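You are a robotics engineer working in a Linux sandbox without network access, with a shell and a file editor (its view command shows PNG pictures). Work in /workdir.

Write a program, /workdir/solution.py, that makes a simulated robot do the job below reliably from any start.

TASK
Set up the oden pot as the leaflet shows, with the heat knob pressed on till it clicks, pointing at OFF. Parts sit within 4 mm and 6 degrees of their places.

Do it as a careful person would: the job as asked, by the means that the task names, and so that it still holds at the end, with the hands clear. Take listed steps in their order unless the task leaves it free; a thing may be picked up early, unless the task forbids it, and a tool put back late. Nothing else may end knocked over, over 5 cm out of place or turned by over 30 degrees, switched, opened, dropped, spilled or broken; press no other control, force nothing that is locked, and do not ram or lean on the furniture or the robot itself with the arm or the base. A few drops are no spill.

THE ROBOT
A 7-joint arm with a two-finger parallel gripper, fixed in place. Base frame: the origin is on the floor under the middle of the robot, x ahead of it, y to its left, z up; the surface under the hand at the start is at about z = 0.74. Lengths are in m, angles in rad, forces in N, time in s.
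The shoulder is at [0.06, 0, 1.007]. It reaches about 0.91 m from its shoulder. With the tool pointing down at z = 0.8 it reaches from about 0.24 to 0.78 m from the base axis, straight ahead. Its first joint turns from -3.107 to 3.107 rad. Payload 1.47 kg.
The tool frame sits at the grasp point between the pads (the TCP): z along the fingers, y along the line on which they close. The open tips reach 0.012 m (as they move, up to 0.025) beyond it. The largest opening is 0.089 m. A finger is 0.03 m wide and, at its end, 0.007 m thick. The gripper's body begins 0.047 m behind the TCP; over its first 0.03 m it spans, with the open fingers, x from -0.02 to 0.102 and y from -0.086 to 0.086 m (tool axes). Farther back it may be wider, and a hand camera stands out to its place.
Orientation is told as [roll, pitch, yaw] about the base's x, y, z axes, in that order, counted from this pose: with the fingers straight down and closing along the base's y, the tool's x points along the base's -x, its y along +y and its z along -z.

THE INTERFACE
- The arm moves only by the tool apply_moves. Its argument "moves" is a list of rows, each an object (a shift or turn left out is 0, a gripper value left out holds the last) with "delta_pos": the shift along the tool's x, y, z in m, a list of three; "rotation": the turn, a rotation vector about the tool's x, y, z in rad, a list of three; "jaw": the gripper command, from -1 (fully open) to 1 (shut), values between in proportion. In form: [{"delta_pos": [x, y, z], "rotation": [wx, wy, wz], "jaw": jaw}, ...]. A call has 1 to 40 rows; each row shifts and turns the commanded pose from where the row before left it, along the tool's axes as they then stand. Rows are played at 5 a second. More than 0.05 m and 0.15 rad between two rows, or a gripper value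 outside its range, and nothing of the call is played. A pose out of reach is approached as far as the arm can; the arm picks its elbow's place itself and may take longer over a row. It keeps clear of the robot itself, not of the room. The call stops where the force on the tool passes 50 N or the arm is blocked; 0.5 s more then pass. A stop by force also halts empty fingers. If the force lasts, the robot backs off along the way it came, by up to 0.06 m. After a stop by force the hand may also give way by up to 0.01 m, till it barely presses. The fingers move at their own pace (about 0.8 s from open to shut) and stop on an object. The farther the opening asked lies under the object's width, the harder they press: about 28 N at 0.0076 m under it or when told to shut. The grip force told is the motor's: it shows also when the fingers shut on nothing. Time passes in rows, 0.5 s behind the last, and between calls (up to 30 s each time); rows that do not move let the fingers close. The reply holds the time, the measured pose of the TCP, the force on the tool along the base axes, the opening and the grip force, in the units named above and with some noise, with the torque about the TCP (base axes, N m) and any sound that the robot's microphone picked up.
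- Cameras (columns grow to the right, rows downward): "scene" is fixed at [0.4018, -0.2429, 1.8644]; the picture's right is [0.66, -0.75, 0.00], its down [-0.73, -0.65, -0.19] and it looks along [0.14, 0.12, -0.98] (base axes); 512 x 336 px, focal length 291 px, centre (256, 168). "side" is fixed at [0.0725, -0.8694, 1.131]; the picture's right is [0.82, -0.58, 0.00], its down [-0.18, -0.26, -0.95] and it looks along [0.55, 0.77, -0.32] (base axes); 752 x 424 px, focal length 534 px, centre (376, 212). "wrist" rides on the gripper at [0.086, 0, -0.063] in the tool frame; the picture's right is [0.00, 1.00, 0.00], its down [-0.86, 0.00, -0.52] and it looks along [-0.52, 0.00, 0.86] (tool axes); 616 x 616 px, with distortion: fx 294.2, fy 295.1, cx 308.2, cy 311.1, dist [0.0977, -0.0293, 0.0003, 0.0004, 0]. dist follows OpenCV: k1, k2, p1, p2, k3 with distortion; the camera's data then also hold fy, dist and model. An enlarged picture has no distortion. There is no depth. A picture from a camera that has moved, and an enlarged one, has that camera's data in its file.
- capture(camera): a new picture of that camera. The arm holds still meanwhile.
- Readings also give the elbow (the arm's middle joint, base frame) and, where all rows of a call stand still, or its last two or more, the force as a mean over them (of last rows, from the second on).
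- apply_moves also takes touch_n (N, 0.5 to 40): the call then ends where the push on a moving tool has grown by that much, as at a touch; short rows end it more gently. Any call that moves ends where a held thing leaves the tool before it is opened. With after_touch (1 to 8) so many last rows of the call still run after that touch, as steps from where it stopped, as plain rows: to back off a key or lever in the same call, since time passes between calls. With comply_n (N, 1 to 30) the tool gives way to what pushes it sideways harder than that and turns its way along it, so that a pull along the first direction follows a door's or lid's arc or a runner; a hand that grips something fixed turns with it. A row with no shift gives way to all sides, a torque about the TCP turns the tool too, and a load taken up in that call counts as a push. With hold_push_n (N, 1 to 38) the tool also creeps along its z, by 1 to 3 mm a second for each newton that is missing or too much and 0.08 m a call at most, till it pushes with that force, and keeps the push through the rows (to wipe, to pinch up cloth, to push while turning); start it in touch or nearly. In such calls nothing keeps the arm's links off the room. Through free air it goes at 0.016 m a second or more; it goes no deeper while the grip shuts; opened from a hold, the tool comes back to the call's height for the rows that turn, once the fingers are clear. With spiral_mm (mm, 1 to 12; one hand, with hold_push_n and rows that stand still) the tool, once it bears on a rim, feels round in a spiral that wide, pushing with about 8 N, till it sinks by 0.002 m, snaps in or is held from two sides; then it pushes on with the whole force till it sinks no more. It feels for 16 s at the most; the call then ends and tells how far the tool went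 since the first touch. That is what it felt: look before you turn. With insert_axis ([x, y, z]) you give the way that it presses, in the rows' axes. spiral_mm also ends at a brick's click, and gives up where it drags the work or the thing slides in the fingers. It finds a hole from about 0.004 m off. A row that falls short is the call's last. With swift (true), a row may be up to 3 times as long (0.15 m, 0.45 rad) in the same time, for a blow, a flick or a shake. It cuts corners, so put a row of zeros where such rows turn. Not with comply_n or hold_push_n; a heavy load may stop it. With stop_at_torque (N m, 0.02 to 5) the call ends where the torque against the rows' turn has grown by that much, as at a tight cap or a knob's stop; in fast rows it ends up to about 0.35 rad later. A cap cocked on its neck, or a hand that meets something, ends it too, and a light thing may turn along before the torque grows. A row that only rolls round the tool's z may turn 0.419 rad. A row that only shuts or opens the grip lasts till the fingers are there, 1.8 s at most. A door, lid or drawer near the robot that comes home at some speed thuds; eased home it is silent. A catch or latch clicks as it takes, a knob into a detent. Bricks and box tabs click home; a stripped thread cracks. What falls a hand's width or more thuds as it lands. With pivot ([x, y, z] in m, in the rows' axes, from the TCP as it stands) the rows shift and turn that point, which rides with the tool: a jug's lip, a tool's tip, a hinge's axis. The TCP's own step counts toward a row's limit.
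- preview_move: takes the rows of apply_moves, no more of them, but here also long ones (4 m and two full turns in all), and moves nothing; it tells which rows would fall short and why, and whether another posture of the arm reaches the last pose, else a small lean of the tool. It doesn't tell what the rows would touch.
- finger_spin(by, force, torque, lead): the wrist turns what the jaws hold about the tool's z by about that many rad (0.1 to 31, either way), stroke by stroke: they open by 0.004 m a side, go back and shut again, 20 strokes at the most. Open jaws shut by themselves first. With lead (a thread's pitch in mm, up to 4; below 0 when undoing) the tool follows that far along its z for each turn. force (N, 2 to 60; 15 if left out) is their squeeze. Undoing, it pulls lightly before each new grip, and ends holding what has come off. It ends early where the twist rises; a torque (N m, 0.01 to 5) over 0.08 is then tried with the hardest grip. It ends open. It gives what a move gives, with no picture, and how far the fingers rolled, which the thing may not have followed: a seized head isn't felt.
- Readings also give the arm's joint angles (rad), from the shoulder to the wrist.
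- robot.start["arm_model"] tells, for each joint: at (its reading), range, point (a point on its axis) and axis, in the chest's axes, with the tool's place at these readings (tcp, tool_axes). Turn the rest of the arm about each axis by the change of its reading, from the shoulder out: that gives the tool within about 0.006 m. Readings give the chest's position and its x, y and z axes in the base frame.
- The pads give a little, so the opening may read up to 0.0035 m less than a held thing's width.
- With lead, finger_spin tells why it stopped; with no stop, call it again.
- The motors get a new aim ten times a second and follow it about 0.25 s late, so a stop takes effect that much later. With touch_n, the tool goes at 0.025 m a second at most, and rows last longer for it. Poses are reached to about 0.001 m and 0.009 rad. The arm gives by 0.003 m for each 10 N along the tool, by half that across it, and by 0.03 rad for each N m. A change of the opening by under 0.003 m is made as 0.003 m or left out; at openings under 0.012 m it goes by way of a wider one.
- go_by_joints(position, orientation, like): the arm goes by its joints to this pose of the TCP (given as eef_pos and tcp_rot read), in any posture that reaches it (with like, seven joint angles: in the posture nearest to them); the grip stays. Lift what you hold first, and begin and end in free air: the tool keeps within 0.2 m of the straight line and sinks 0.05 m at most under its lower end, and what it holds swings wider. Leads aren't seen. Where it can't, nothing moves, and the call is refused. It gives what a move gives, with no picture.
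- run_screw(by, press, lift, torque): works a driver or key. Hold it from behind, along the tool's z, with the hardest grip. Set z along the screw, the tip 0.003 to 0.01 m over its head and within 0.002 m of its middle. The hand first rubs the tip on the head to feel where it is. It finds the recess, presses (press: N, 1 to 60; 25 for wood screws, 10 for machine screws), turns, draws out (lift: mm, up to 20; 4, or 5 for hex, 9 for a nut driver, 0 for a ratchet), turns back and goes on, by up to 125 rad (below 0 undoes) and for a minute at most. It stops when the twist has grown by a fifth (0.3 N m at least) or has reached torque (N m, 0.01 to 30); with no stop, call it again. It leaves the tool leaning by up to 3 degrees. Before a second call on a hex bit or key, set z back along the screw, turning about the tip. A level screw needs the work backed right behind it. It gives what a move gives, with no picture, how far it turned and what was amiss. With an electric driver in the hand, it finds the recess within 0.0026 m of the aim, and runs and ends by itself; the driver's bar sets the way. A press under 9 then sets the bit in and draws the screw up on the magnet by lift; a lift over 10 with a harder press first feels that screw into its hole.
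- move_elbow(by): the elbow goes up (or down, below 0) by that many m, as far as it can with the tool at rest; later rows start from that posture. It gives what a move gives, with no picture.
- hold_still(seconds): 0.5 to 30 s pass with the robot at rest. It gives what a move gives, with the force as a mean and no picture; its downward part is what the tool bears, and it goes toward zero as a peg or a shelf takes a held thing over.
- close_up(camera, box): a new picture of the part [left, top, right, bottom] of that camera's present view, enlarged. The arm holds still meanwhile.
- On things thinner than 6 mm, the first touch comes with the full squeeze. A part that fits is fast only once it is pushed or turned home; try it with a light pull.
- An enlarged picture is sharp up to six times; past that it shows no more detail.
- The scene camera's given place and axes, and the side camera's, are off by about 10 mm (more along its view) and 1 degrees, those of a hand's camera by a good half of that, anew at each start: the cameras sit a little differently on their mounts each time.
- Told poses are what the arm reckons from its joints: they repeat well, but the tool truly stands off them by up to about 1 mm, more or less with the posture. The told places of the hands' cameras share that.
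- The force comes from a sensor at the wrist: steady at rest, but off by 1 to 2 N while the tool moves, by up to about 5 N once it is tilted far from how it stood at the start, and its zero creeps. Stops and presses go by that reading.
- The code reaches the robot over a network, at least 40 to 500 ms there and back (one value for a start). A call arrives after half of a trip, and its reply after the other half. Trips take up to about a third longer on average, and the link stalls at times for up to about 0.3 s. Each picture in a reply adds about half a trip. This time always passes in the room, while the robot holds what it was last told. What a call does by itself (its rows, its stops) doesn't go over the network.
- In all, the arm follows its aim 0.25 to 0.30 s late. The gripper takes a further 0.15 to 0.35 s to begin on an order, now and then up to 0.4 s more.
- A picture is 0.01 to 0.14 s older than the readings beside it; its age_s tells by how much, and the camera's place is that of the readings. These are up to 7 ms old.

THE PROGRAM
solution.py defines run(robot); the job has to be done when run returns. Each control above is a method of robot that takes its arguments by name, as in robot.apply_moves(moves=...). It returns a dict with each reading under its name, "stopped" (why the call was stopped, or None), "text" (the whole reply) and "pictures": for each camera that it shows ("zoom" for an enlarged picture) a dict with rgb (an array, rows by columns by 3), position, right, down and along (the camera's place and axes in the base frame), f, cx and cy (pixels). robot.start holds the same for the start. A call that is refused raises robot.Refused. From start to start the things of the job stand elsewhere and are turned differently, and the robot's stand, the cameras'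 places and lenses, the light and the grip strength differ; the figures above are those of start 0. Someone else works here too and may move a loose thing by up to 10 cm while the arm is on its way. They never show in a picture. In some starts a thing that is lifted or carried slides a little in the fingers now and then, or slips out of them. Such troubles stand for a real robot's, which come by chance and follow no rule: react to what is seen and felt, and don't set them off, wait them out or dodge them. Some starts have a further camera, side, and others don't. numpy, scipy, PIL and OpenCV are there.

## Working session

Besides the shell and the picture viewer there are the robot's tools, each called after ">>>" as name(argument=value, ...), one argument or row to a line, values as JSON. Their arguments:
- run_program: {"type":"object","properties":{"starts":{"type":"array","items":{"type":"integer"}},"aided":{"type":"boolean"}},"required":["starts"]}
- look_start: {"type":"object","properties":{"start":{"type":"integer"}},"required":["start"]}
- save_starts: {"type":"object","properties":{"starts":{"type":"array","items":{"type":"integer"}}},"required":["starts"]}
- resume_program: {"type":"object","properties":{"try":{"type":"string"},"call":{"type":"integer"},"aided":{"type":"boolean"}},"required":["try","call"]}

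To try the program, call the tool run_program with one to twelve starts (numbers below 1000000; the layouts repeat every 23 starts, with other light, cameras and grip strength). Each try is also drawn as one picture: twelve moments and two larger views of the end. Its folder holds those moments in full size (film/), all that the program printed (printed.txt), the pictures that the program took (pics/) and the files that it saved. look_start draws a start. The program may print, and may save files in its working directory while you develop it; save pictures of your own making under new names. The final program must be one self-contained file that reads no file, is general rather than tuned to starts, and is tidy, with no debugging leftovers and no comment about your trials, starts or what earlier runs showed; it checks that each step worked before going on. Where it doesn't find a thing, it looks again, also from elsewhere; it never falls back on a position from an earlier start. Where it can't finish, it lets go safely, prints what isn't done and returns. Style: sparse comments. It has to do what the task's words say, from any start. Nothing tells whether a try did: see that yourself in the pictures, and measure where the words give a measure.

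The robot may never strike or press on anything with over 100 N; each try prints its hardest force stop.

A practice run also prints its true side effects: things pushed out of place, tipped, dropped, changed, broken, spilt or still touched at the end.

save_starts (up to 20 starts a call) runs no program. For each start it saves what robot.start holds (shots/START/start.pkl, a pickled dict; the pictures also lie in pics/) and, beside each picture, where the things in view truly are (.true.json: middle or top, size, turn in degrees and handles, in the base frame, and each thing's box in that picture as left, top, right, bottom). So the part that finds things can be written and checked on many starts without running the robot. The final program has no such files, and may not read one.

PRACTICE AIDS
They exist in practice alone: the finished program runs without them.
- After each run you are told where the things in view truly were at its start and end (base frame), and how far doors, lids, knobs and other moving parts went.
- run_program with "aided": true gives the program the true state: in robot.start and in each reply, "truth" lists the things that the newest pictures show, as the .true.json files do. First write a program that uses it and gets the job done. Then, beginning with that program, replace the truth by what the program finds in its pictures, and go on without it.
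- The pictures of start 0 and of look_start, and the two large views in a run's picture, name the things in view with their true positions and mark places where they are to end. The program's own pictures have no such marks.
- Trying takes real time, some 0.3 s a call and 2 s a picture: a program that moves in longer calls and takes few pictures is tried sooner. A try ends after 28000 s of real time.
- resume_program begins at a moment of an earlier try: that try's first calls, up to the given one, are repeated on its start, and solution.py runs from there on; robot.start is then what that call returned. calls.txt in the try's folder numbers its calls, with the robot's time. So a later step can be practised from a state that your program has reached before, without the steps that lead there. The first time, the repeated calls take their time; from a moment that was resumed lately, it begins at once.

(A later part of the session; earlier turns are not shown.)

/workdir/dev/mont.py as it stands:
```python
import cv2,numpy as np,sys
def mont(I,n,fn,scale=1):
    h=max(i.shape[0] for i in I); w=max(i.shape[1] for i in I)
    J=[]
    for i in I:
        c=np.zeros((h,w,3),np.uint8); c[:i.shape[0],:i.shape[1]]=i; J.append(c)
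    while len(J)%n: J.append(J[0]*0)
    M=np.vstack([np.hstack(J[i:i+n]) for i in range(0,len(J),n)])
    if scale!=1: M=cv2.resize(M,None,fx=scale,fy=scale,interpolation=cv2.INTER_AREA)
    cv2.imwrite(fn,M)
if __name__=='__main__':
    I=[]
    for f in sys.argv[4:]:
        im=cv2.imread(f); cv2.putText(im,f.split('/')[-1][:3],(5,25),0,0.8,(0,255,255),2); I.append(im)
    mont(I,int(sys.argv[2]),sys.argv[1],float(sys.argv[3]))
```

```bash
cd /workdir/dev; cat src/g_job.py
```

```text
# ---------------------------------------------------------------- the job

PAD = frame((0, 0, 0.012))


class Scene:
    """Knows where the things are, and moves the hand among them to look."""

    def __init__(self, robot):
        self.robot, self.arm, self.mount = robot, Arm(robot), np.zeros(6)
        self.heater, self.leaflet, self.stand = Thing(HEATER), Thing(LEAFLET), Thing(STAND)
        self.parts = [Thing(kind) for kind in (KNOB, PAN, LONG, SHORT, SHORT, BASKET, PIERCED, PLAIN, WARMER, MUSTARD)]
        self.knob, self.pan, self.pierced = self.parts[0], self.parts[1], self.parts[6]
        self.things = [self.heater, self.leaflet, self.stand] + self.parts
        self.held, self.grasp, self.fences = None, None, []
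        self.shade, self.outline, self.spots = None, None, None

    def around(self, *left_out):
        return [thing for thing in self.things if thing.pose is not None and thing not in left_out]

    def relief(self, margin):
        """The heights to keep clear of; while a thing is missing, it may stand anywhere."""
        missing = [thing.kind.height for thing in self.parts if thing.pose is None]
        return Relief(self.around(self.held) + self.fences, margin, TABLE + max(missing, default=0))

    # ---- moving

    def hand_points(self):
        points = [PALM] + [solid.skin(0.012) for solid in finger_solids(self.arm.width)]
        return np.vstack(points + ([apply(self.grasp.hold, self.held.kind.skin)] if self.held else []))

    def expect(self, stopped):
        """Makes sure that a move ran through, and that the hand still holds what it held."""
        if self.held:
            self.held.pose = self.arm.pose @ self.grasp.hold
            if self.arm.width < 0.6 * self.grasp.grip.width * MM:
                self.held.lose()
                self.held = None
                raise Trouble('it slipped out of the fingers')
        if stopped:
            raise Trouble(stopped)

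    def travel(self, goal):
        """Rises, crosses over everything near the robot, and comes down on the goal."""
        arm, relief, points = self.arm, self.relief(0.025), self.hand_points()
        start, end = to_polar(arm.aim), to_polar(goal)
        height = min(start[2], end[2])
        for _ in range(6):
            first, last = [state if state[2] >= height else to_polar(arm.within_reach(from_polar(np.r_[state[:2], height, state[3:]])))
                           for state in (start, end)]
            middle = [first, last]
            if abs(first[1] - last[1]) > 0.25 or abs(first[5] - last[5]) > 0.6:
                middle[1:1] = [np.r_[0.6, state[1:3], state[3:5] / 2, state[5]] for state in (first, last) if state[0] > 0.63]
            gaps = [relief.gap(apply(T, points)) for T in [from_polar(first)] + spread(middle, 0.03)]
            for joints in [arm.solve(from_polar(state)) for state in middle]:
                gaps += [] if joints is None else [relief.gap(arm.link_points(joints))]
            if min(gaps) > 0.018:
                break
            height += min(0.021 - min(gaps), 0.1)
        self.expect(arm.play(spread([start] + middle + [end], 0.032 if self.held else 0.046)))
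        self.expect(arm.settle(goal))

    def viewpoint(self, point, distance, heading, slant=0.3, side=0.0):
        """A free tool pose that has a point in view: slant is the line of sight's angle to the fingers."""
        relief, points = self.relief(0.025), self.hand_points()
        azimuth = to_polar(frame(point, DOWN))[1]
        options = product((0, 0.05, 0.1, 0.16, 0.24), (0, 0.1, -0.1, 0.2, -0.2, 0.3, 0.45, 0.6, 0.75, 0.9), (1, 0.5, 0), (0, 0.25))
        for more, lean, share, ahead in sorted(options, key=lambda o: 8 * o[0] + abs(o[1]) + abs(heading) * (1 - o[2]) + 2 * o[3]):
            sight = unit(np.array([-np.tan(slant - ahead), np.tan(side), 1]))
            R = from_polar([0, azimuth, 0, 0, -lean, share * np.clip(heading, -2.3, 2.3)])[:3, :3]
            T = frame(point - R @ (CAMERA[:3, 3] + (distance + more) * sight), R)
            if 0.23 < to_polar(T)[0] < 0.7 + 0.08 * lean and relief.gap(apply(T, points)) > 0.025:
                joints = self.arm.solve(T)
                if joints is not None and joints[3] > 0.85 and joints[5] > 0.25:
                    return T
        raise Trouble('there is no place to look from')

    # ---- looking

    def capture(self):
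        return View(self.robot.capture(camera='wrist')['pictures']['wrist'], self.mount, self.arm.pose, self.arm.width)

    def enlarge(self, view, thing):
        pixels = view.project(apply(thing.pose, thing.kind.skin))
        low, high = pixels.min(0).clip(0, view.size), pixels.max(0).clip(0, view.size)
        half = np.clip((high - low).max() / 2 + 15, 60, view.size.min() / 2)
        middle = ((low + high) / 2).clip(half, view.size - half)
        reply = self.robot.close_up(camera='wrist', box=[int(v) for v in np.r_[middle - half, middle + half]])
        return View(reply['pictures']['zoom'], self.mount, view.tool, view.width)

    def look_at(self, thing, heading, slant=0.3):
        kind = thing.kind
        self.travel(self.viewpoint(apply(thing.pose, [0, 0, kind.height * 0.8]), max(0.17, 2.1 * kind.radius), heading, slant))
        view = self.capture()
        return [view, self.enlarge(view, thing)]

    def sweep(self, number):
        """Pictures of the whole table, from other places for each number."""
        views = []
        radius, height, lean, azimuths = ((0.5, 0.44, 0.45, (0.6, -0.1, -0.8)), (0.6, 0.38, 0.6, (-0.9, -0.45, 0.1, 0.5)),
                                          (0.4, 0.36, 0.3, (0.8, 0.25, -0.4, -1.0)))[number % 3]
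        for azimuth in azimuths:
            T = from_polar([radius, azimuth, TABLE + height, 0, -lean, 0])
            if self.shade is not None or views or not self.arm.jump(T):
                self.travel(T)
            views.append(self.capture())
        return views

    def map_table(self, views):
        """Finds the table's colour and outline."""
        self.shade = table_shade(views)
        x, y = np.meshgrid(np.arange(0.1, 1.2, 0.012), np.arange(-0.95, 0.95, 0.012))
        spots = np.c_[x.ravel(), y.ravel(), np.full(x.size, TABLE)]
        bare = np.any([view.clues(self.shade).besides([]).bare(spots) for view in views], axis=0)
        bare = cv2.morphologyEx(bare.reshape(x.shape).astype(np.uint8), cv2.MORPH_OPEN, np.ones((5, 5))).ravel() > 0
        if bare.sum() < 500:
            raise Trouble('the table is not in sight')
        self.outline = cv2.convexHull(spots[bare, :2].astype(np.float32))
        self.spots = np.array([spot for spot in spots if self.inset(spot) > 0 and np.hypot(*spot[:2]) < 1.05])
        corners = cv2.boxPoints(cv2.minAreaRect(self.outline))
        for a, b in zip(corners, np.roll(corners, -1, 0)):
            out = (a + b) / 2 - corners.mean(0)
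            if abs(out[1]) > abs(out[0]):
                self.fences.append(Thing(FENCE, upright(*(a + b) / 2, TABLE, np.arctan2(out[1], out[0]))))

    def inset(self, spot):
        return cv2.pointPolygonTest(self.outline, (float(spot[0]), float(spot[1])), True)

    def find(self, kind, views, others, step=0.008):
        """Seeks a thing that stands on the table, or a divider in the stand."""
        if kind in (LONG, SHORT):
            if self.stand.pose is None:
                return Match(0, 0, None)
            steps = [[x, y * MM, 0.01, roll, 0, 0] for x in np.arange(-0.04, 0.041, 0.004) for _, y in SLOTS for roll in (-0.07, 0, 0.07)]
            return match(kind, self.stand.pose @ nudges(np.array(steps)), views, others, self.shade, SLOTTED, step=0.003)
        yaws = np.arange(-0.9, 0.9, 0.06) if kind is LEAFLET else None
        return match(kind, uprights(kind, self.spots, yaws), views, others, self.shade, step=step)

    def recognise(self, views):
        """Seeks all that is missing, the large things first."""
        for thing in sorted(self.things, key=lambda thing: SEARCH_ORDER.index(thing.kind)):
            if thing.pose is None:
                loaded = thing is self.stand and all(part.pose is None for part in self.parts[2:5])
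                found = self.find(RACK if loaded else thing.kind, views, self.around())
                note('find', thing, found)
                if found.score > 0.45 and found.quality > 0.3:
                    thing.pose = found.pose

    def survey(self):
        views = self.sweep(0)
        self.map_table(views)
        for number in range(1, 5):
            found = self.find(HEATER, views[-4:], [], step=0.015)
            if found.score > 0.5:
                self.heater.pose = found.pose
                self.leaflet.pose = self.find(LEAFLET, views[-4:], [], step=0.015).pose
                if self.calibrate():
                    break
            views += self.sweep(number)
        else:
            raise Trouble('the heater was not found')
        self.leaflet.lose()
        for number in (1, 2, None):
            self.recognise(views)
            if number is None or len(self.around()) == len(self.things):
                break
            views = self.sweep(number)

    def calibrate(self):
        """Looks at the heater from all round, to learn how the camera sits on the hand."""
        wide, enlarged, middle = [], [], apply(self.heater.pose, [0, 0, 0.06])
        for heading, distance, slant, side in ((-2.0, 0.3, 0.3, 0), (-1.0, 0.4, 0.1, 0.45), (0, 0.25, 0.55, 0),
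                                               (0, 0.42, 0.3, -0.5), (1.0, 0.4, 0.0, 0), (2.0, 0.3, 0.3, 0)):
            self.travel(self.viewpoint(middle, distance, heading, slant, side))
            wide.append(self.capture())
            enlarged.append(self.enlarge(wide[-1], self.heater))
        found = fit_mount(self.heater.pose, wide, enlarged, self.shade)
        note('mount %s' % (self.mount / MM), self.heater, found)
        if found.quality < 0.7:
            self.mount[:] = 0
            return False
        self.heater.pose = found.pose
        return True

    def square_heading(self, thing):
        """The heading nearest to outward from which a thing's long side lies across the picture."""
        return wrap(yaw_of(thing.pose) + PI / 2 - to_polar(upright(*thing.pose[:3, 3]) @ frame(R=DOWN))[1], PI)

    def refit(self, thing, views, spread=0.002):
        """Takes up a small shift of a standing thing; tells the share of its edges that were seen."""
        spreads = np.r_[spread, spread, LEVEL[2:5], 5 * spread]
        pose, quality = fit(thing.kind, thing.pose, views, self.around(thing), (thing.pose, spreads))
        note('refit', thing, Match(0, quality, pose))
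        if quality > 0.4:
            thing.pose = pose
        return quality

    def measure(self, thing, views):
        """Finds the exact pose of a thing that is about where it was expected."""
        kind, pose, others = thing.kind, thing.pose, self.around(thing)
        if tilt_of(pose) < 0.01 and abs(pose[2, 3] - TABLE) < 0.001:
            poses, spreads = scatter(kind, pose, 0.012), LEVEL
        elif kind in (LONG, SHORT) and tilt_of(pose) < 0.15 and abs(pose[2, 3] - TABLE - 0.01) < 0.003:
            poses, spreads = pose @ nudges(np.outer(np.arange(-12, 13), np.eye(6)[0]) * MM), SLOTTED
        else:
            poses = pose @ np.array([upright(0, 0, 0, yaw) for yaw in np.arange(0, kind.period or 0.1, 0.3)])
            spreads = FREE
        found = match(kind, poses, views, others, self.shade, spreads, step=0.004, count=12)
        note('measure', thing, found)
        if found.quality < 0.5 or found.score < 0.3 * len(views):
            return False
        thing.pose = found.pose
        return True

    def seek(self, thing, number):
        """Looks for a missing thing: round where it was last, later all over the table."""
        self.arm.set_opening(0.089)
        if thing.last is None or number > 1:
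            views = self.sweep(number)
        else:
            views, point = [], np.r_[thing.last[:2, 3], TABLE + 0.04]
            for heading, side in ((-1.2 + 0.6 * number, 0.3), (0, 0), (1.2 - 0.6 * number, -0.3)):
                self.travel(self.viewpoint(point, 0.3 + 0.08 * number, heading, 0.25, side))
                views.append(self.capture())
        for other in self.around():
            if other not in (self.heater, self.leaflet) and not other.placed:
                self.recheck(other, views)
        self.recognise(views)

    def recheck(self, thing, views):
        """Forgets the pose of a thing that the pictures show to be gone."""
        others = self.around(thing)
        if sum(len(view.shown(thing.kind, thing.pose, others)) for view in views) > 0.3 * len(thing.kind.sketch):
            if fit(thing.kind, thing.pose, views, others, (thing.pose, LEVEL / 5), spans=(0.002, 0.001))[1] < 0.25:
                note('gone', thing, None)
                thing.lose()

    def locate(self, thing):
        for number in range(5):
            if thing.pose is not None:
                if self.measure(thing, self.look_at(thing, self.square_heading(thing) if thing.kind in (LONG, SHORT, PAN) else 0)):
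                    return
                thing.lose()
            if number < 4:
                self.seek(thing, number)
        raise Trouble('it was not found')


SEARCH_ORDER = (HEATER, LEAFLET, PAN, PIERCED, PLAIN, STAND, LONG, SHORT, BASKET, WARMER, MUSTARD, KNOB)


class Job(Scene):
    """Takes the parts and sets them in their places."""

    # ---- places

    def base_of(self, thing):
        return self.heater if thing.kind in (KNOB, PAN, MUSTARD) else self.pierced if thing.kind is WARMER else self.pan

    def place_of(self, thing):
        heater, kind = self.heater.pose, thing.kind
        if kind in (KNOB, PAN, MUSTARD):
            spot = {KNOB: (119, -45, 71), PAN: (-31, 0, 24), MUSTARD: (119, 42, 70)}[kind]
            return heater @ frame(np.array(spot) * MM)
        if kind is WARMER:
            return upright(*apply(self.pierced.pose, np.array([-16.3, 39.3, 0]) * MM)[:2], TABLE + 27.5 * MM)
        pan = upright(*self.pan.pose[:2, 3], TABLE + 24 * MM, yaw_of(heater) + wrap(yaw_of(self.pan.pose) - yaw_of(heater), PI))
        if kind is SHORT:
            return pan @ upright((36.2 if thing is self.parts[3] else -36.2) * MM, 0, 3.5 * MM, PI / 2)
        spot = {LONG: (0, 0, 3.5), BASKET: (72.3, -39.4, 3.5), PIERCED: (-55.8, 0, 65), PLAIN: (55.8, 0, 65)}[kind]
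        return pan @ frame(np.array(spot) * MM)

    def nearest_place(self, thing, pose):
        """The thing's place, turned as near to a pose as it may be."""
        place, period = self.place_of(thing), thing.kind.period
        twist = yaw_of(pose) - yaw_of(place)
        return place @ frame(R=about_z(twist - (wrap(twist, period) if period else 0)))

    def sits(self, thing):
        """Looks at the pot and tells whether the thing is in its place."""
        views = self.look_at(self.heater, self.square_heading(self.heater))
        views.append(self.enlarge(views[0], thing))
        for base in [self.heater] + [self.pan] * self.pan.placed:
            self.refit(base, views[:2], 0.004)
        place = self.nearest_place(thing, thing.pose)
        found = match(thing.kind, np.array([thing.pose, place]), views[::2], self.around(thing), self.shade, FREE / 4, step=0.003)
        note('check', thing, found)
        if found.quality < 0.45:
            thing.lose()
            return False
        thing.pose = found.pose
        if abs(found.pose[2, 3] - place[2, 3]) > 0.004 or tilt_of(found.pose) > 0.07:
            return False
        thing.pose = upright(*found.pose[:2, 3], place[2, 3], yaw_of(found.pose))
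        self.refit(thing, views[::2], 0.004)
        error = inverse(self.nearest_place(thing, thing.pose)) @ thing.pose
        note('error %s %.1f' % (error[:3, 3] / MM, np.degrees(yaw_of(error))), thing, None)
        return np.linalg.norm(error[:2, 3]) < (0.0035 if thing is self.pan else 0.0025) and abs(yaw_of(error)) < 0.06

    def free_places(self, thing, planner):
        """Where on the table a grasp could set a thing down, so that it is easy to take from there."""
        relief = Relief(self.around(thing), thing.kind.radius + 0.03)
        spots = [from_polar([radius, azimuth, TABLE, 0, 0, 0])[:3, 3]
                 for radius in np.arange(0.36, 0.66, 0.03) for azimuth in np.arange(-1.0, 1.0, 0.06)]
        spots = [spot for spot in spots if relief.gap(spot[None]) > -0.001 and self.inset(spot) > thing.kind.radius + 0.03]
        spots.sort(key=lambda spot: np.linalg.norm(spot - thing.pose[:3, 3]))
        goals = variants(thing.kind, self.place_of(thing))

        def places(grasp):
            here = grasp.tool @ grasp.hold
            for spot, twist in product(spots[:40], (0, 0.7, -0.7)):
                swing = to_polar(frame(spot, DOWN))[1] - to_polar(grasp.tool)[1]
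                place = upright(*spot, yaw_of(here) + swing + twist)
                if planner.strain(place @ inverse(grasp.hold), grasp.grip) is not None:
                    if planner.transfer(Thing(thing.kind, place), lambda _: goals, limit=0.8)[0]:
                        return [place]
            return []
        return places

    # ---- handling

    def plan(self, thing):
        """A grasp, and a place on the table if the thing cannot go straight to its own."""
        planner = Planner(self.arm, self.around(thing) + self.fences)
        goals = variants(thing.kind, self.place_of(thing))
        grasp, place = planner.transfer(thing, lambda _: goals)
        if grasp:
            return grasp, place, True
        grasp, place = planner.transfer(thing, self.free_places(thing, planner), rough=True)
        if grasp:
            return grasp, place, False
        raise Trouble('the hand cannot take it where it lies')

    def confirm(self, thing, grasp):
        """A last look before the fingers go down. Gives the tool pose for the thing as it now stands."""
        views, others, kind = [self.capture()], self.around(thing), thing.kind
        freedom = (upright(*grasp.tool[:3, 3]), np.array([0.0015, 0.0015, 0.0003, 0.003, 0.003, 0.02]))
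        pose, quality = fit(kind, thing.pose, views, others, freedom)
        note('confirm', thing, Match(0, quality, pose))
        if quality < 0.72 and tilt_of(pose) < 0.01:
            rival = match(kind, scatter(kind, thing.pose, 0.104, 0.008), views, others, self.shade, count=12)
            note('rival', thing, rival)
            if rival.quality > quality + 0.1 and np.linalg.norm(rival.pose[:3, 3] - pose[:3, 3]) > 0.002:
                thing.pose = rival.pose
                raise Trouble('it has been moved')
        if quality < 0.35:
            raise Trouble('it is no longer there')
        tool, thing.pose = pose @ inverse(thing.pose) @ grasp.tool, pose
        return frame(tool[:3, 3], about_z(wrap(yaw_of(tool @ inverse(grasp.tool))) * bool(kind.period)) @ grasp.tool[:3, :3])

    def pick(self, thing, grasp):
        arm, grip = self.arm, grasp.grip
        arm.set_opening(grip.opening * MM)
        top = apply(thing.pose, thing.kind.skin)[:, 2].max()
        tips = apply(grasp.tool, np.vstack([solid.corners for solid in finger_solids(arm.width)]))[:, 2].min()
        above = arm.within_reach(shifted(grasp.tool, z=top - tips + 0.025))
        self.travel(above)
        tool = self.confirm(thing, grasp)
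        arm.line(shifted(above, *(tool - grasp.tool)[:3, 3]))
        if arm.line(shifted(tool, z=0.002), pace=0.01, touch_n=5):
            raise Trouble('the fingers met something on the way down')
        arm.settle(tool)
        if abs(arm.set_opening(0) - grip.width * MM) > max(0.002, 0.1 * grip.width * MM):
            raise Trouble('the fingers did not close on it as they should')
        self.held, self.grasp = thing, grasp
        self.expect(arm.line(shifted(tool, z=0.015), pace=0.006))

    def check_hold(self, view):
        """Measures how the thing lies in the fingers, where the camera can tell."""
        thing, tool = self.held, view.tool
        if thing.kind not in (PAN, LONG, SHORT, BASKET):
            freedom, before = (tool @ PAD, np.array([0.002, 0.0005, 0.004, 0.004, 0.05, 0.01])), tool @ self.grasp.hold
            fits = [(*fit(thing.kind, shifted(before, z=-drop), [view], [], freedom, before, (0.003, 0.002, 0.0012, 0.0008, 0.0005)), drop)
                    for drop in (0, 0.003, 0.006, 0.01)]
            pose, quality, _ = max(fits, key=lambda found: found[1] - 3 * found[2])
            note('hold', thing, Match(0, quality, pose))
            if quality > 0.45:
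                thing.pose, self.grasp = pose, self.grasp._replace(hold=inverse(tool) @ pose)

    def put(self, thing, place, final):
        arm = self.arm
        lift = 0.016 - Relief(self.around(thing), 0.01).gap(apply(place, thing.kind.skin))
        self.travel(shifted(place @ inverse(self.grasp.hold), z=lift))
        view = self.capture()
        self.check_hold(view)
        if final:
            self.refit(self.base_of(thing), [view])
            place = self.nearest_place(thing, place)
        self.expect(arm.settle(shifted(place @ inverse(self.grasp.hold), z=lift)))
        self.seat(thing, place)
        self.let_go()

    def seat(self, thing, place):
        """Lowers the held thing. Where it catches on an edge, it is moved away from that edge and lowered again."""
        arm, tool = self.arm, place @ inverse(self.grasp.hold)
        slack = 0.012 if thing.kind in (PAN, LONG, SHORT, BASKET) else 0.0025
        free = np.array(arm.feel())
        for _ in range(10):
            stopped = arm.line(shifted(tool, z=-0.004), pace=0.008, touch_n=3)
            self.expect(None)
            force, torque = np.array(arm.feel()) - free
            height = arm.pose[2, 3] - tool[2, 3]
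            note('seat h %.1f f %s t %s' % (height / MM, force, torque), thing, None)
            if height < slack or not stopped:
                return
            if force[2] < 0.8:
                continue
            if thing is self.knob:
                arm.play([arm.aim] * 10, hold_push_n=10, spiral_mm=4)
                arm.aim = frame(arm.pose[:3, 3], arm.aim[:3, :3])
                note('spiral h %.1f %s' % ((arm.pose[2, 3] - tool[2, 3]) / MM, arm.reply['text'][:300]), thing, None)
                return self.expect(None)
            middle = apply(thing.pose, [0, 0, 0]) - arm.pose[:3, 3]
            lever = np.cross(UP, torque - np.cross(middle, force)) / force[2]
            tool = shifted(tool, *(-0.0012 * unit(lever)))
            self.expect(arm.line(shifted(arm.aim, z=0.005)))
            self.expect(arm.line(frame([*tool[:2, 3], arm.aim[2, 3]], tool[:3, :3])))

    def let_go(self):
        arm = self.arm
        arm.set_opening(max(self.grasp.grip.opening * MM, arm.width))
        self.held = None
        self.withdraw()

    def withdraw(self):
        arm = self.arm
        gap = Relief(self.around(), 0.01).gap(apply(arm.aim, self.hand_points()))
        arm.line(arm.within_reach(shifted(arm.aim, z=max(0.0, 0.012 - gap))), pace=0.015)

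    def press_knob(self):
        """Presses the knob home with the shut fingertips; tells whether it clicked."""
        arm = self.arm
        top = apply(self.place_of(self.knob), [0, 0, 0.0195])
        arm.set_opening(0)
        T = frame(top + [0, 0, tip_reach(0)], from_polar(to_polar(arm.aim) * [1, 1, 1, 0, 0, 1])[:3, :3])
        self.travel(shifted(T, z=0.02))
        rest = arm.feel()[0]
        arm.line(shifted(T, z=-0.004), pace=0.005, touch_n=4)
        push, heard = np.zeros(3), None
        for _ in range(25):
            step = np.r_[np.clip(push[:2] * 1e-4, -0.002, 0.002), -np.clip((47 - push[2]) * 2.5e-4, 0.0007, 0.004)]
            stopped = arm.play([shifted(arm.aim, *step)] * 3)
            push, heard = np.array(arm.reply['force']) - rest, arm.reply.get('heard')
            note('press %s %s %s' % (push, heard, (arm.pose[:3, 3] - T[:3, 3]) / MM), self.knob, None)
            if heard or stopped or push[2] > 46:
                break
        arm.line(shifted(T, z=0.03), pace=0.008)
        return bool(heard)

    def install(self, thing):
        for _ in range(6):
            try:
                self.locate(thing)
                grasp, place, final = self.plan(thing)
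                note('%s %s %s' % ('final' if final else 'fetch', tuple(grasp.grip), to_polar(grasp.tool).round(2)), thing, None)
                self.pick(thing, grasp)
                self.put(thing, place, final)
                if final and self.sits(thing):
                    if thing is self.knob:
                        self.press_knob()
                        self.sits(thing)
                    thing.placed = True
                    return True
            except Trouble as trouble:
                note(f'TROUBLE {trouble}', thing, None)
                if self.held:
                    self.let_go()
                elif self.grasp:
                    self.arm.set_opening(self.grasp.grip.opening * MM)
                    self.withdraw()
                if 'slipped' in str(trouble) and thing.kind in (LONG, SHORT) or 'not found' in str(trouble):
                    self.seek(thing, 0)
                    return False
        return False


def run(robot):
    job = Job(robot)
    job.survey()
    for thing in job.parts:
        if not job.install(thing):
            print('not done', thing.kind.name)
            break
    job.capture()
```

```bash
cd /workdir/dev; cat src/z_aid.py src/zz_run.py lib.py par.sh; ls; ls ../runs
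```

```text
# ================= dev harness
import pickle, time, traceback
np.set_printoptions(precision=2, suppress=True, linewidth=200)
LOG, TRUTH, TAG, PICS = [], {}, [''], [0]
class Spy:
    def __init__(s, robot):
        s.r, s.start, s.Refused, s.n, s.last = robot, robot.start, robot.Refused, 0, None
    def __getattr__(s, name):
        def call(**k):
            r = getattr(s.r, name)(**k); s.n += 1
            e = {a: b for a, b in r.items() if a not in ('pictures', 'text')}
            e.update(n=s.n, call=name, tag=TAG[0])
            if r.get('heard') or (r.get('stopped') and 'as much as was asked' not in r['stopped']): print('   !!', s.n, name, r.get('heard'), r.get('stopped'))
            if r.get('pictures'):
                cam, p = list(r['pictures'].items())[0]
                e.update(cam=cam, pic={a: b for a, b in p.items() if a != 'rgb'}, arm=s.last)
                if name == 'capture' and 'truth' in r: TRUTH['now'] = r['truth']
                PICS[0] += 1
            if 'eef_pos' in r: s.last = {a: r[a] for a in ('eef_pos', 'tcp_rot', 'width', 'joint angles')}
            LOG.append(e)
            return r
        return call
def true_poses(kind, truth=None):
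    out = []
    for t in truth or TRUTH['now']:
        if t['name'] == kind.name:
            z = t['centre'][2] - t['size'][2] / 2
            foot = .01 * (kind in (LONG, SHORT))
            if abs(z - TABLE - foot) < .002: z = TABLE + foot
            out.append((upright(*t['centre'][:2], z, np.radians(t['yaw'])), t))
    return out
def note(what, thing, found):
    txt = '%d/%d %s: %s' % (len(LOG), PICS[0] - 1, thing.kind.name, what)
    if found is not None and found.pose is not None:
        T = found.pose; txt += ' s%.2f q%.2f' % found[:2]
        if thing.pose is not None: txt += ' moved %s' % ((T[:3, 3] - thing.pose[:3, 3]) / MM).round(1)
        seen = [t for e in LOG[-12:] if e['call'] == 'capture' for t in e.get('truth', [])] if what in ('find',) else TRUTH.get('now', [])
        c = true_poses(thing.kind, seen) if seen else []
        if c:
            p, t = min(c, key=lambda c: np.linalg.norm(c[0][:3, 3] - T[:3, 3])); d = (apply(T, [0, 0, thing.kind.height / 2]) - t['centre']) / MM
            dy = np.degrees(wrap(yaw_of(T) - yaw_of(p), thing.kind.period or 1e-6))
            txt += ' err %s y%.1f t%.0f/%d%s' % (d.round(1), dy, np.degrees(tilt_of(T)), t['tilt'], ' <<<' * int(thing.kind is not LEAFLET and (np.abs(d).max() > (8 if what == 'find' else 3) or abs(dy) > 4)))
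    if LOG: LOG[-1].setdefault('notes', []).append((what, thing.kind.name, thing.pose, found and tuple(found)))
    print(txt)
_run = run
def _cap(self, _c=Scene.capture):
    v = _c(self); LOG[-1].update(world=[(t.kind.name, t.pose) for t in self.things], mount=self.mount.copy(), shade=self.shade)
    if self.held: LOG[-1]['hold'] = self.grasp.hold
    return v
Scene.capture = _cap
def run(robot):
    import contextlib, io
    t0 = time.time(); c0 = time.process_time(); out = io.StringIO()
    with contextlib.redirect_stdout(out):
        try: _run(Spy(robot))
        except Exception: print('CRASH', traceback.format_exc()[-1200:])
    text = out.getvalue(); pickle.dump(LOG, open('log.pkl', 'wb')); open('dev.txt', 'w').write(text)
    print('real %.0f cpu %.0f calls %d' % (time.time() - t0, time.process_time() - c0, len(LOG)), *[l[:90] for l in text.split('\n') if any(k in l for k in ('CRASH', 'TROUBLE', 'not done'))][:6], sep='; ')
import pickle,glob,os,sys,types,json,time
import cv2,numpy as np
sys.path.insert(0,'/workdir/dev')
from mont import mont
SRC=[f for f in sorted(os.listdir('/workdir/dev/src')) if f[0] in 'abcdefg' and f.endswith('.py')]+['z_aid.py']
for f in SRC: exec(compile(open('/workdir/dev/src/'+f).read(),f,'exec'))
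def load(run):
    d='/workdir/runs/'+run; L=pickle.load(open(d+'/log.pkl','rb'))
    F=sorted([f for f in glob.glob(d+'/pics/*.png') if not os.path.basename(f).startswith('000')],key=lambda f:int(os.path.basename(f).split('_')[0]))
    P=[e for e in L if 'pic' in e]; F=F[-len(P):]; assert len(P)==len(F),(len(P),len(F))
    last=None
    for i,(e,f) in enumerate(zip(P,F)):
        e['file']=f; e['i']=i
        if e['call']=='capture': last=e
        elif 'truth' in last: e['truth']=last['truth']
        if 'hold' in last: e['hold']=last['hold']
    return P
def tool_of(a): return frame(a['eef_pos'],Rotation.from_euler('xyz',a['tcp_rot']).as_matrix()@np.diag([-1.,1,-1]))
def view(e,mount):
    p=dict(e['pic'],rgb=cv2.imread(e['file'])[:,:,::-1].copy()); return View(p,mount,tool_of(e['arm']),e['arm']['width'])
def im(e,txt=None):
    a=cv2.imread(e['file']); cv2.putText(a,txt or '%d %s'%(e['i'],e['tag']),(5,20),0,.6,(0,255,255),2); return a
def show(I,n,s=1,f='a'): mont(I,n,f'/workdir/pics/{f}.png',s)
KINDS=[HEATER,STAND,KNOB,PAN,LONG,SHORT,BASKET,PIERCED,PLAIN,WARMER,MUSTARD]
def resting(pose,z=1e-5,tilt=1e-5): return pose,np.array([.02,.02,z,tilt,tilt,.3])
def draw(v,kind,pose,others=(),img=None,col=(0,255,0)):
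    img=v.rgb[:,:,::-1].copy() if img is None else img
    for u in v.project(apply(pose,v.shown(kind,pose,others)[:,:3])): cv2.circle(img,(int(u[0]*16),int(u[1]*16)),18,col,-1,cv2.LINE_AA,4)
    return img
def rectify(v,T,x0,x1,z0,z1,res,y=0,ax=(0,2)):
    a,b=np.meshgrid(np.arange(x0,x1,res)+res/2,np.arange(z1,z0,-res)-res/2); X=np.full(a.shape+(3,),float(y)); X[...,ax[0]]=a; X[...,ax[1]]=b
    u=v.project(apply(T,X*MM)).astype(np.float32); im=cv2.remap(v.rgb,u[...,0],u[...,1],cv2.INTER_LINEAR)[:,:,::-1].copy()
    k=10 if res<.6 else 50
    for x in range(int(np.ceil(x0/k))*k,int(x1),k):
        cv2.line(im,(int((x-x0)/res),0),(int((x-x0)/res),6),(0,255,255),1); cv2.putText(im,str(x),(int((x-x0)/res)-8,16),0,.33,(0,255,255),1)
    for z in range(int(np.ceil(z0/k))*k,int(z1),k):
        cv2.line(im,(0,int((z1-z)/res)),(6,int((z1-z)/res)),(0,255,255),1); cv2.putText(im,str(z),(8,int((z1-z)/res)+4),0,.33,(0,255,255),1)
    return im
export OMP_NUM_THREADS=1; python $1 $2 0 > o0.txt 2>&1 & python $1 $2 1 > o1.txt 2>&1; wait; cat o0.txt o1.txt
base0.py
base1.py
build.sh
cal14.pkl
cal2_14.pkl
cal_005_start21.pkl
cal_006_start14.pkl
cals.pkl
lib.py
m.py
m2.py
m3.py
m4.py
m_heater.py
m_parts.py
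mont.py
o0.txt
o1.txt
par.sh
plantest.py
src
t1.py
t2.py
t3.py
t4.py
t5.py
t6.py
t7.py
t8.py
t9.py
world0.pkl
world1.pkl
003_start0
004_start0
005_start21
006_start14
007_start14
008_start14
009_start14
010_start14
011_start14
012_start0
013_start1
013_start11
013_start2
013_start3
013_start4
013_start5
013_start7
013_start8
014_start101
014_start102
014_start104
014_start105
014_start106
014_start107
014_start5
014_start7
```

```bash
cd /workdir/runs; cat 014_start7/dev.txt | cut -c1-170; ls 014_start7; tail -30 014_start7/printed.txt
```

```text
35/14 oden heater: mount [-1.11  0.92  7.62  6.41  0.67  5.33] s6.00 q0.95 moved [0.8 1.8 0. ] err [2.1 0.7 0. ] y-0.1 t0/0
35/14 leaflet: find s2.41 q0.65 err [-93.1  -2.5  -0.5] y90.4 t0/0
35/14 inner pan: find s1.97 q0.67 err [ 1.3  0.9 -0. ] y0.3 t0/0
35/14 pierced lid: find s3.43 q0.89 err [ 2.   0.3 -0. ] y-0.2 t0/0
35/14 plain lid: find s3.21 q0.80 err [ 2.1  0.6 -0. ] y-0.3 t0/0
35/14 divider stand: find s2.20 q0.76 err [5.6 4.1 0. ] y0.1 t0/0
35/14 long divider: find s0.83 q0.47 err [2.  1.  0.2] y0.1 t4/4
35/14 short divider: find s0.95 q0.49 err [2.5 2.  0. ] y-0.1 t3/4
35/14 short divider: find s0.89 q0.47 err [2.5 1.8 0. ] y-0.1 t3/4
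35/14 tofu basket: find s1.76 q0.67 err [2.4 0.3 0.5] y0.5 t0/0
35/14 sake warmer: find s1.11 q0.73 err [2.4 0.6 0.5] y-0.0 t0/0
35/14 mustard pot: find s1.58 q0.83 err [2.8 0.5 0.5] y0.0 t0/0
35/14 heat knob: find s2.42 q0.82 err [ 2.2 -0.3 -0.4] y-2.7 t0/0
40/16 heat knob: measure s2.86 q0.90 moved [-1.5 -0.7  0. ] err [ 0.7 -1.  -0.4] y-0.1 t0/0
40/16 heat knob: final (0, 0, None, 4, 34, 55, 0.0, False) [ 0.69 -0.85  0.77  0.    0.    1.05]
44/17 heat knob: confirm s0.00 q0.89 moved [0.1 0.1 0. ] err [ 0.8 -0.8 -0.4] y0.0 t0/0
54/18 heat knob: hold s0.00 q0.61 moved [-0.1  1.1  1. ] err [ 0.9 -0.1  0.8] y-0.1 t1/1
54/18 oden heater: refit s0.00 q0.87 moved [-0.6 -0.4 -0. ] err [ 1.5  0.2 -0. ] y-0.1 t0/0
60/18 heat knob: seat h 1.9 f [0.16 0.02 0.66] t [0.   0.03 0.01]
68/21 oden heater: refit s0.00 q0.93 moved [0.7 0.8 0. ] err [ 2.2  1.1 -0. ] y-0.2 t0/0
68/21 heat knob: check s1.63 q0.81 moved [1.2 0.4 1.3] err [1.8 0.  1.8] y-0.3 t2/0
68/21 heat knob: refit s0.00 q0.79 moved [-0.3  0.8  0. ] err [ 1.5  1.  -1.4] y-0.4 t0/0
68/21 heat knob: error [0.79 0.25 0.  ] -0.1
74/21 heat knob: press [-3.11 -0.51  6.89] None [-0.62  0.32  1.3 ]
75/21 heat knob: press [-6.91 -1.21 14.29] None [-0.52  0.32  1.  ]
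76/21 heat knob: press [-7.41 -1.21 18.69] None [-0.52  0.82  0.8 ]
   !! 77 apply_moves snap None
77/21 heat knob: press [-9.11 -1.61 23.99] snap [-0.92  0.42 -0.1 ]
83/24 oden heater: refit s0.00 q0.92 moved [-0.2 -0.1  0. ] err [ 2.  1. -0.] y-0.3 t2/0
83/24 heat knob: check s1.63 q0.81 moved [ 0.3 -1.9  4.1] err [ 2.8 -1.1  3.5] y-0.2 t10/0 <<<
87/26 inner pan: measure s2.80 q0.91 moved [ 0.  -0.3  0. ] err [1.3 0.6 0. ] y0.1 t0/0
87/26 inner pan: final (0, -78.6, 1.5707963267948966, 48, 3, 25, 0.0, False) [0.47 0.92 0.81 0.   0.   0.53]
91/27 inner pan: confirm s0.00 q0.84 moved [0.3 0.1 0.2] err [1.6 0.7 0.2] y0.2 t0/0
100/28 oden heater: refit s0.00 q0.00 moved [0.2 0.  0. ] err [ 2.2  1.1 -0.3] y0.2 t7/0
104/28 inner pan: seat h 2.7 f [-0.08 -0.01  0.77] t [-0.09 -0.1  -0.02]
111/31 oden heater: refit s0.00 q0.45 moved [-0.5  1.   0. ] err [ 1.5  2.  -0.6] y-0.3 t10/0
111/31 inner pan: check s1.61 q0.87 moved [ 1.1  0.1 -2.5] err [2.1 0.7 0.1] y-0.4 t0/0
111/31 inner pan: refit s0.00 q0.88 moved [-0.1 -0.1  0. ] err [ 1.9  0.7 -0.4] y-0.4 t0/0
111/31 inner pan: error [1.78 2.18 0.  ] -0.0
115/33 long divider: measure s1.72 q0.57 moved [-0.6 -1.2  0.1] err [ 1.6 -0.1  0.3] y0.1 t4/4
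115/33 long divider: final (0, 0, 1.5707963267948966, 30, 3, 18, 0.0, False) [ 0.73  0.44  0.81  0.01 -0.07 -1.42]
119/34 long divider: confirm s0.00 q0.47 moved [-0.5 -0.4  0. ] err [ 1.  -0.5  0.3] y0.1 t4/4
128/35 inner pan: refit s0.00 q0.88 moved [0.1 0.5 0. ] err [ 2.   1.2 -0.4] y-0.4 t0/0
132/35 long divider: seat h 2.0 f [-0.3   0.33  0.01] t [-0.04  0.    0.03]
140/38 oden heater: refit s0.00 q0.05 moved [-0.3  0.7  0. ] err [  1.2   2.7 -19.2] y-0.1 t58/0 <<<
140/38 inner pan: refit s0.00 q0.86 moved [0.2 0.3 0. ] err [ 1.2  0.5 -0.4] y-0.3 t0/0
140/38 long divider: check s1.14 q0.67 moved [ 0.9  0.9 -1.8] err [ 1.8  0.3 -0.4] y-0.3 t0/0
140/38 long divider: refit s0.00 q0.67 moved [-0.   0.1  0. ] err [ 1.8  0.3 -0.5] y-0.3 t0/0
140/38 long divider: error [ 0.87 -0.45  0.  ] 0.0
145/40 short divider: measure s1.81 q0.81 moved [1.4 0.1 0.2] err [1.7 0.3 0.3] y0.4 t0/0
145/40 short divider: final (-28, 0, 1.5707963267948966, 30, 3, 18, 0.0, False) [ 0.69  0.48  0.81  0.    0.   -1.45]
149/41 short divider: confirm s0.00 q0.87 moved [-0.4 -0.3  0. ] err [1.4 0.  0.3] y0.8 t0/0
158/42 inner pan: refit s0.00 q0.83 moved [0.3 0.2 0. ] err [ 1.5  0.7 -0.4] y-0.4 t0/0
163/42 short divider: seat h 24.2 f [-0.53 -0.38  0.12] t [-0.01  0.05  0.04]
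165/42 short divider: seat h 7.3 f [-1.9  -0.62  0.46] t [-0.07  0.07  0.04]
172/45 oden heater: refit s0.00 q0.05 moved [-0.5  0.5  0. ] err [  1.1   2.5 -19.2] y-0.1 t58/0 <<<
172/45 inner pan: refit s0.00 q0.86 moved [-0.3  0.4  0. ] err [ 1.2  0.1 -0.4] y-0.3 t0/0
172/45 short divider: check s1.43 q0.88 moved [ 0.4  0.2 -6.5] err [1.5 0.5 0.7] y-0.6 t0/1
172/45 short divider: refit s0.00 q0.87 moved [-0.6 -0.   0. ] err [ 0.9  0.6 -0.5] y-0.7 t0/1
172/45 short divider: error [ 0.25 -0.15  0.  ] -0.3
177/47 short divider: measure s1.24 q0.86 moved [ 1.8 -0.5  0.1] err [2.1 0.6 0.2] y-0.3 t0/0
177/47 short divider: final (42, 0, 1.5707963267948966, 30, 3, 18, 0.0, False) [ 0.67  0.37  0.81  0.    0.   -1.33]
181/48 short divider: confirm s0.00 q0.89 moved [-0.6 -0.4  0. ] err [1.5 0.2 0.2] y-0.1 t0/0
190/49 inner pan: refit s0.00 q0.82 moved [-0.4 -1.   0. ] err [ 0.8 -0.8 -0.4] y-0.4 t0/0
196/49 short divider: seat h 0.6 f [ 0.02 -0.7   0.51] t [ 0.01 -0.01  0.06]
203/52 oden heater: refit s0.00 q0.05 moved [-0.3 -0.1  0. ] err [  1.3   1.9 -19.2] y0.1 t58/0 <<<
203/52 inner pan: refit s0.00 q0.87 moved [0.6 0.6 0. ] err [ 1.4  0.8 -0.4] y-0.2 t0/0
203/52 short divider: check s0.81 q0.49 moved [ 1.   0.2 -4.4] err [ 3.3 -0.4 -4.4] y-1.0 t3/0 <<<
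203/52 short divider: refit s0.00 q0.51 moved [ 2.4  0.1 -0. ] err [ 4.4  0.1 -0.5] y-0.4 t0/0 <<<
203/52 short divider: error [ 3.34  0.59 -0.  ] -0.2
208/54 short divider: measure s0.83 q0.76 moved [-2.   0.6  1.9] err [2.4 0.8 1.4] y-0.4 t0/0
208/54 short divider: final (-42, 0, 1.5707963267948966, 30, 3, 18, 0.0, False) [ 0.48 -0.13  0.82  0.    0.   -0.05]
212/55 short divider: confirm s0.00 q0.93 moved [-0.  -1.3 -0. ] err [ 2.4 -0.5  1.4] y-0.5 t0/0
220/56 inner pan: refit s0.00 q0.87 moved [ 0.1 -0.8  0. ] err [ 1.5 -0.  -0.4] y-0.2 t0/0
224/56 short divider: seat h 1.5 f [-0.14 -0.04  0.74] t [0.02 0.01 0.  ]
232/59 oden heater: refit s0.00 q0.05 moved [-0.5  0.7  0. ] err [  1.    2.7 -19.2] y-0.2 t58/0 <<<
232/59 inner pan: refit s0.00 q0.83 moved [-0.2  0.7 -0. ] err [ 1.3  0.7 -0.3] y-0.2 t0/0
232/59 short divider: check s0.73 q0.57 moved [-1.3  0.1 -9.1] err [ 0.3 -0.3 -8.3] y0.3 t2/0 <<<
237/61 short divider: measure s1.00 q0.80 moved [0.7 0.8 9. ] err [2.  0.8 0.7] y-0.2 t0/0
237/61 short divider: final (-42, 0, 1.5707963267948966, 30, 3, 18, 0.0, False) [ 0.48 -0.13  0.82  0.    0.   -0.04]
241/62 short divider: confirm s0.00 q0.93 moved [ 0.2 -1.  -0. ] err [ 2.2 -0.1  0.7] y-0.2 t0/0
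249/63 inner pan: refit s0.00 q0.00 moved [-0.  0. -0.] err [1.3 0.7 0.9] y-0.2 t0/0
253/63 short divider: seat h 1.9 f [0.06 0.04 0.74] t [ 0.01 -0.01  0.  ]
261/66 oden heater: refit s0.00 q0.05 moved [-0.3  0.8  0. ] err [  1.2   2.8 -19.2] y-0.1 t58/0 <<<
261/66 inner pan: refit s0.00 q0.00 moved [-0.7 -0.2 -0. ] err [ 0.6 -0.5  0.9] y-0.2 t0/0
261/66 short divider: check s0.77 q0.47 moved [ 0.8  0.6 -3. ] err [ 3.8 -0.9 -1.7] y-0.2 t1/0 <<<
261/66 short divider: refit s0.00 q0.44 moved [ 1.  -0.1  0. ] err [ 4.1 -0.9 -0.5] y0.0 t0/0 <<<
261/66 short divider: error [-2.23 -0.48  0.  ] 0.3
265/68 tofu basket: measure s2.41 q0.74 moved [-0.9 -0.6 -0. ] err [ 1.6 -0.3  0.5] y0.1 t0/0
265/68 tofu basket: final (0, 0, 1.5707963267948966, 36, 4, 22, 0.0, False) [ 0.37 -0.66  0.8   0.    0.   -0.95]
269/69 tofu basket: confirm s0.00 q0.82 moved [-0.3  0.  -0. ] err [ 1.3 -0.3  0.5] y-0.2 t0/0
278/70 inner pan: refit s0.00 q0.00 moved [ 0.  0. -0.] err [ 1.3 -0.3  0.9] y-0.2 t0/0
282/70 tofu basket: seat h 0.4 f [0.15 0.03 0.81] t [ 0.03  0.02 -0.01]
289/73 oden heater: refit s0.00 q0.05 moved [0.  0.1 0. ] err [  1.5   2.1 -19.2] y0.0 t58/0 <<<
289/73 inner pan: refit s0.00 q0.00 moved [-0.1  0.  -0. ] err [ 1.2 -0.3  0.9] y-0.2 t0/0
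289/73 tofu basket: check s2.52 q0.88 moved [-0.1  1.4 -0.6] err [ 1.1  0.6 -0.1] y-0.1 t1/0
289/73 tofu basket: refit s0.00 q0.86 moved [ 0.2 -0.3 -0. ] err [ 1.2  0.5 -0. ] y-0.2 t0/0
289/73 tofu basket: error [-0.72  0.18 -0.  ] 0.1
293/75 pierced lid: measure s2.95 q0.97 moved [ 0.1 -1.3  0. ] err [ 2.1 -0.9  0. ] y-0.4 t0/0
293/75 pierced lid: final (0, 0, 1.5707963267948966, 17, 12, 35, 0.0, False) [ 0.53 -0.56  0.78  0.    0.    0.61]
297/76 pierced lid: confirm s0.00 q0.94 moved [-0.4  0.1  0.2] err [ 1.8 -0.8  0.2] y-0.4 t0/0
305/77 pierced lid: hold s0.00 q0.85 moved [ 0.5 -0.  -0.2] err [1.2 0.3 0.4] y-0.3 t0/0
305/77 inner pan: refit s0.00 q0.00 moved [-0.1  0.  -0. ] err [ 1.2 -0.3  0.9] y-0.2 t0/0
309/77 pierced lid: seat h 0.5 f [-0.24  0.18  1.09] t [-0.09  0.    0.01]
316/80 oden heater: refit s0.00 q0.07 moved [-0.6 -0.1  0. ] err [  0.9   1.9 -19.2] y-0.1 t58/0 <<<
316/80 inner pan: refit s0.00 q0.00 moved [-1.9  0.  -0. ] err [-0.7 -0.3  0.9] y-0.3 t0/0
316/80 pierced lid: check s1.39 q0.94 moved [ 0.5  0.  -0.1] err [1.8 0.4 0.4] y-0.4 t1/0
316/80 pierced lid: refit s0.00 q0.95 moved [-0.2 -0.1 -0. ] err [ 1.7  0.4 -0. ] y-0.4 t0/0
316/80 pierced lid: error [-0.3  -0.36 -0.  ] -0.2
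320/82 plain lid: measure s2.97 q0.94 moved [-0.  -0.9  0. ] err [ 2.1 -0.4  0. ] y-0.4 t0/0
320/82 plain lid: final (0, 0, 1.5707963267948966, 17, 12, 35, 0.0, False) [ 0.68 -0.46  0.78  0.    0.    0.28]
325/83 plain lid: confirm s0.00 q0.91 moved [-0.1 -0.2  0.1] err [ 2.  -0.6  0.1] y-0.5 t0/0
334/84 plain lid: hold s0.00 q0.82 moved [ 0.7 -0.8 -0.8] err [1.  0.1 0.5] y-0.3 t0/0
334/84 inner pan: refit s0.00 q0.00 moved [-0. -0.  0.] err [ 1.3 -0.3  0.9] y-0.2 t0/0
338/84 plain lid: seat h 0.9 f [0.06 0.17 0.28] t [-0.02  0.02  0.01]
345/87 oden heater: refit s0.00 q0.07 moved [-0.1  0.1  0. ] err [  1.4   2.  -19.2] y-0.1 t58/0 <<<
345/87 inner pan: refit s0.00 q0.00 moved [0. 0. 0.] err [ 1.3 -0.3 -0.3] y-0.2 t0/0
345/87 plain lid: check s2.31 q0.90 moved [ 0.9 -0.3  0.1] err [2.1 0.2 0.9] y-0.3 t0/0
345/87 plain lid: refit s0.00 q0.94 moved [-0.3  0.1  0. ] err [1.8 0.4 0. ] y-0.3 t0/0
345/87 plain lid: error [-0.11 -0.65  0.  ] -0.1
349/89 sake warmer: measure s1.57 q0.88 moved [-0.6 -1.3  0. ] err [ 1.8 -0.7  0.5] y-0.0 t0/0
349/89 sake warmer: final (0, 0, None, 101, 49, 68, 0.0, False) [ 0.64 -0.14  0.86  0.    0.   -0.  ]
355/90 sake warmer: confirm s0.00 q0.86 moved [-0.3  0.1  0. ] err [ 1.5 -0.6  0.5] y0.0 t0/0
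364/91 sake warmer: hold s0.00 q0.88 moved [-0.3 -0.4  1.4] err [ 1.1 -0.3  0.1] y0.0 t0/1
364/91 pierced lid: refit s0.00 q0.86 moved [-0.1 -0.6  0. ] err [ 1.5 -0.2  0. ] y-0.4 t0/0
368/91 sake warmer: seat h 1.8 f [-0.35 -0.29  1.55] t [ 0.05 -0.02  0.  ]
375/94 oden heater: refit s0.00 q0.09 moved [-0.9  0.2  0. ] err [  0.6   2.1 -19.2] y-0.4 t58/0 <<<
375/94 inner pan: refit s0.00 q0.00 moved [0. 0. 0.] err [ 1.3 -0.3 -0.3] y-0.2 t0/0
375/94 sake warmer: check s1.55 q0.86 moved [ 1.   1.  -0.9] err [ 2.1 -0.   0.9] y-0.0 t0/0
375/94 sake warmer: refit s0.00 q0.87 moved [-0.6 -0.6  0. ] err [ 1.5 -0.4  0. ] y-0.0 t0/0
375/94 sake warmer: error [ 0.57 -0.31  0.  ] 0.0
380/96 mustard pot: measure s1.64 q0.93 moved [-0.9 -1.   0. ] err [ 1.8 -0.5  0.5] y-0.0 t0/0
380/96 mustard pot: fetch (0, 0, None, 15, 46, 66, 0.0, False) [ 0.86 -0.6   0.78  0.   -0.8   0.  ]
385/97 mustard pot: confirm s0.00 q0.76 moved [-1.  -0.1 -0.1] err [ 0.8 -0.6  0.4] y-0.0 t0/0
393/98 mustard pot: hold s0.00 q0.87 moved [-0.1 -0.   0.3] err [ 1.7 -0.7 -0.2] y0.0 t0/0
397/98 mustard pot: seat h -0.0 f [-0.03  0.14  0.95] t [-0.01 -0.06  0.  ]
404/100 mustard pot: measure s1.31 q0.91 moved [-1.1  0.  -0. ] err [ 1.1 -0.3  0.6] y0.0 t0/0
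404/100 mustard pot: final (0, 0, None, 15, 46, 66, 0.0, False) [ 0.66 -0.58  0.78  0.    0.   -0.  ]
408/101 mustard pot: confirm s0.00 q0.81 moved [-0.2  0.1 -0.1] err [ 1.  -0.2  0.5] y0.0 t0/0
420/102 mustard pot: hold s0.00 q0.78 moved [ 1.3 -0.2 -0.1] err [ 1.7 -0.2  0.7] y-0.0 t0/0
420/102 oden heater: refit s0.00 q0.00 moved [-0.1 -0.3  0. ] err [ 1.4  1.7 -6.4] y-0.1 t32/0 <<<
424/102 mustard pot: seat h 2.1 f [-0.56 -0.1   1.21] t [-0.01  0.03  0.  ]
432/105 oden heater: refit s0.00 q0.06 moved [-0.  0.  0.] err [  1.5   2.  -19.2] y0.0 t58/0 <<<
432/105 inner pan: refit s0.00 q0.00 moved [0. 0. 0.] err [ 1.3 -0.3 -0.3] y-0.2 t0/0
432/105 mustard pot: check s1.21 q0.76 moved [-1.   1.6 -1.8] err [ 1.   1.7 -0.9] y-0.0 t0/0
432/105 mustard pot: refit s0.00 q0.75 moved [-0.  -0.1 -0. ] err [ 1.1  1.6 -0.6] y-0.0 t0/0
432/105 mustard pot: error [ 0.93 -0.89 -0.  ] 0.0
calls.txt
dev.txt
film
film.png
log.pkl
pics
printed.txt
solution.py
real 834 cpu 75 calls 433
```

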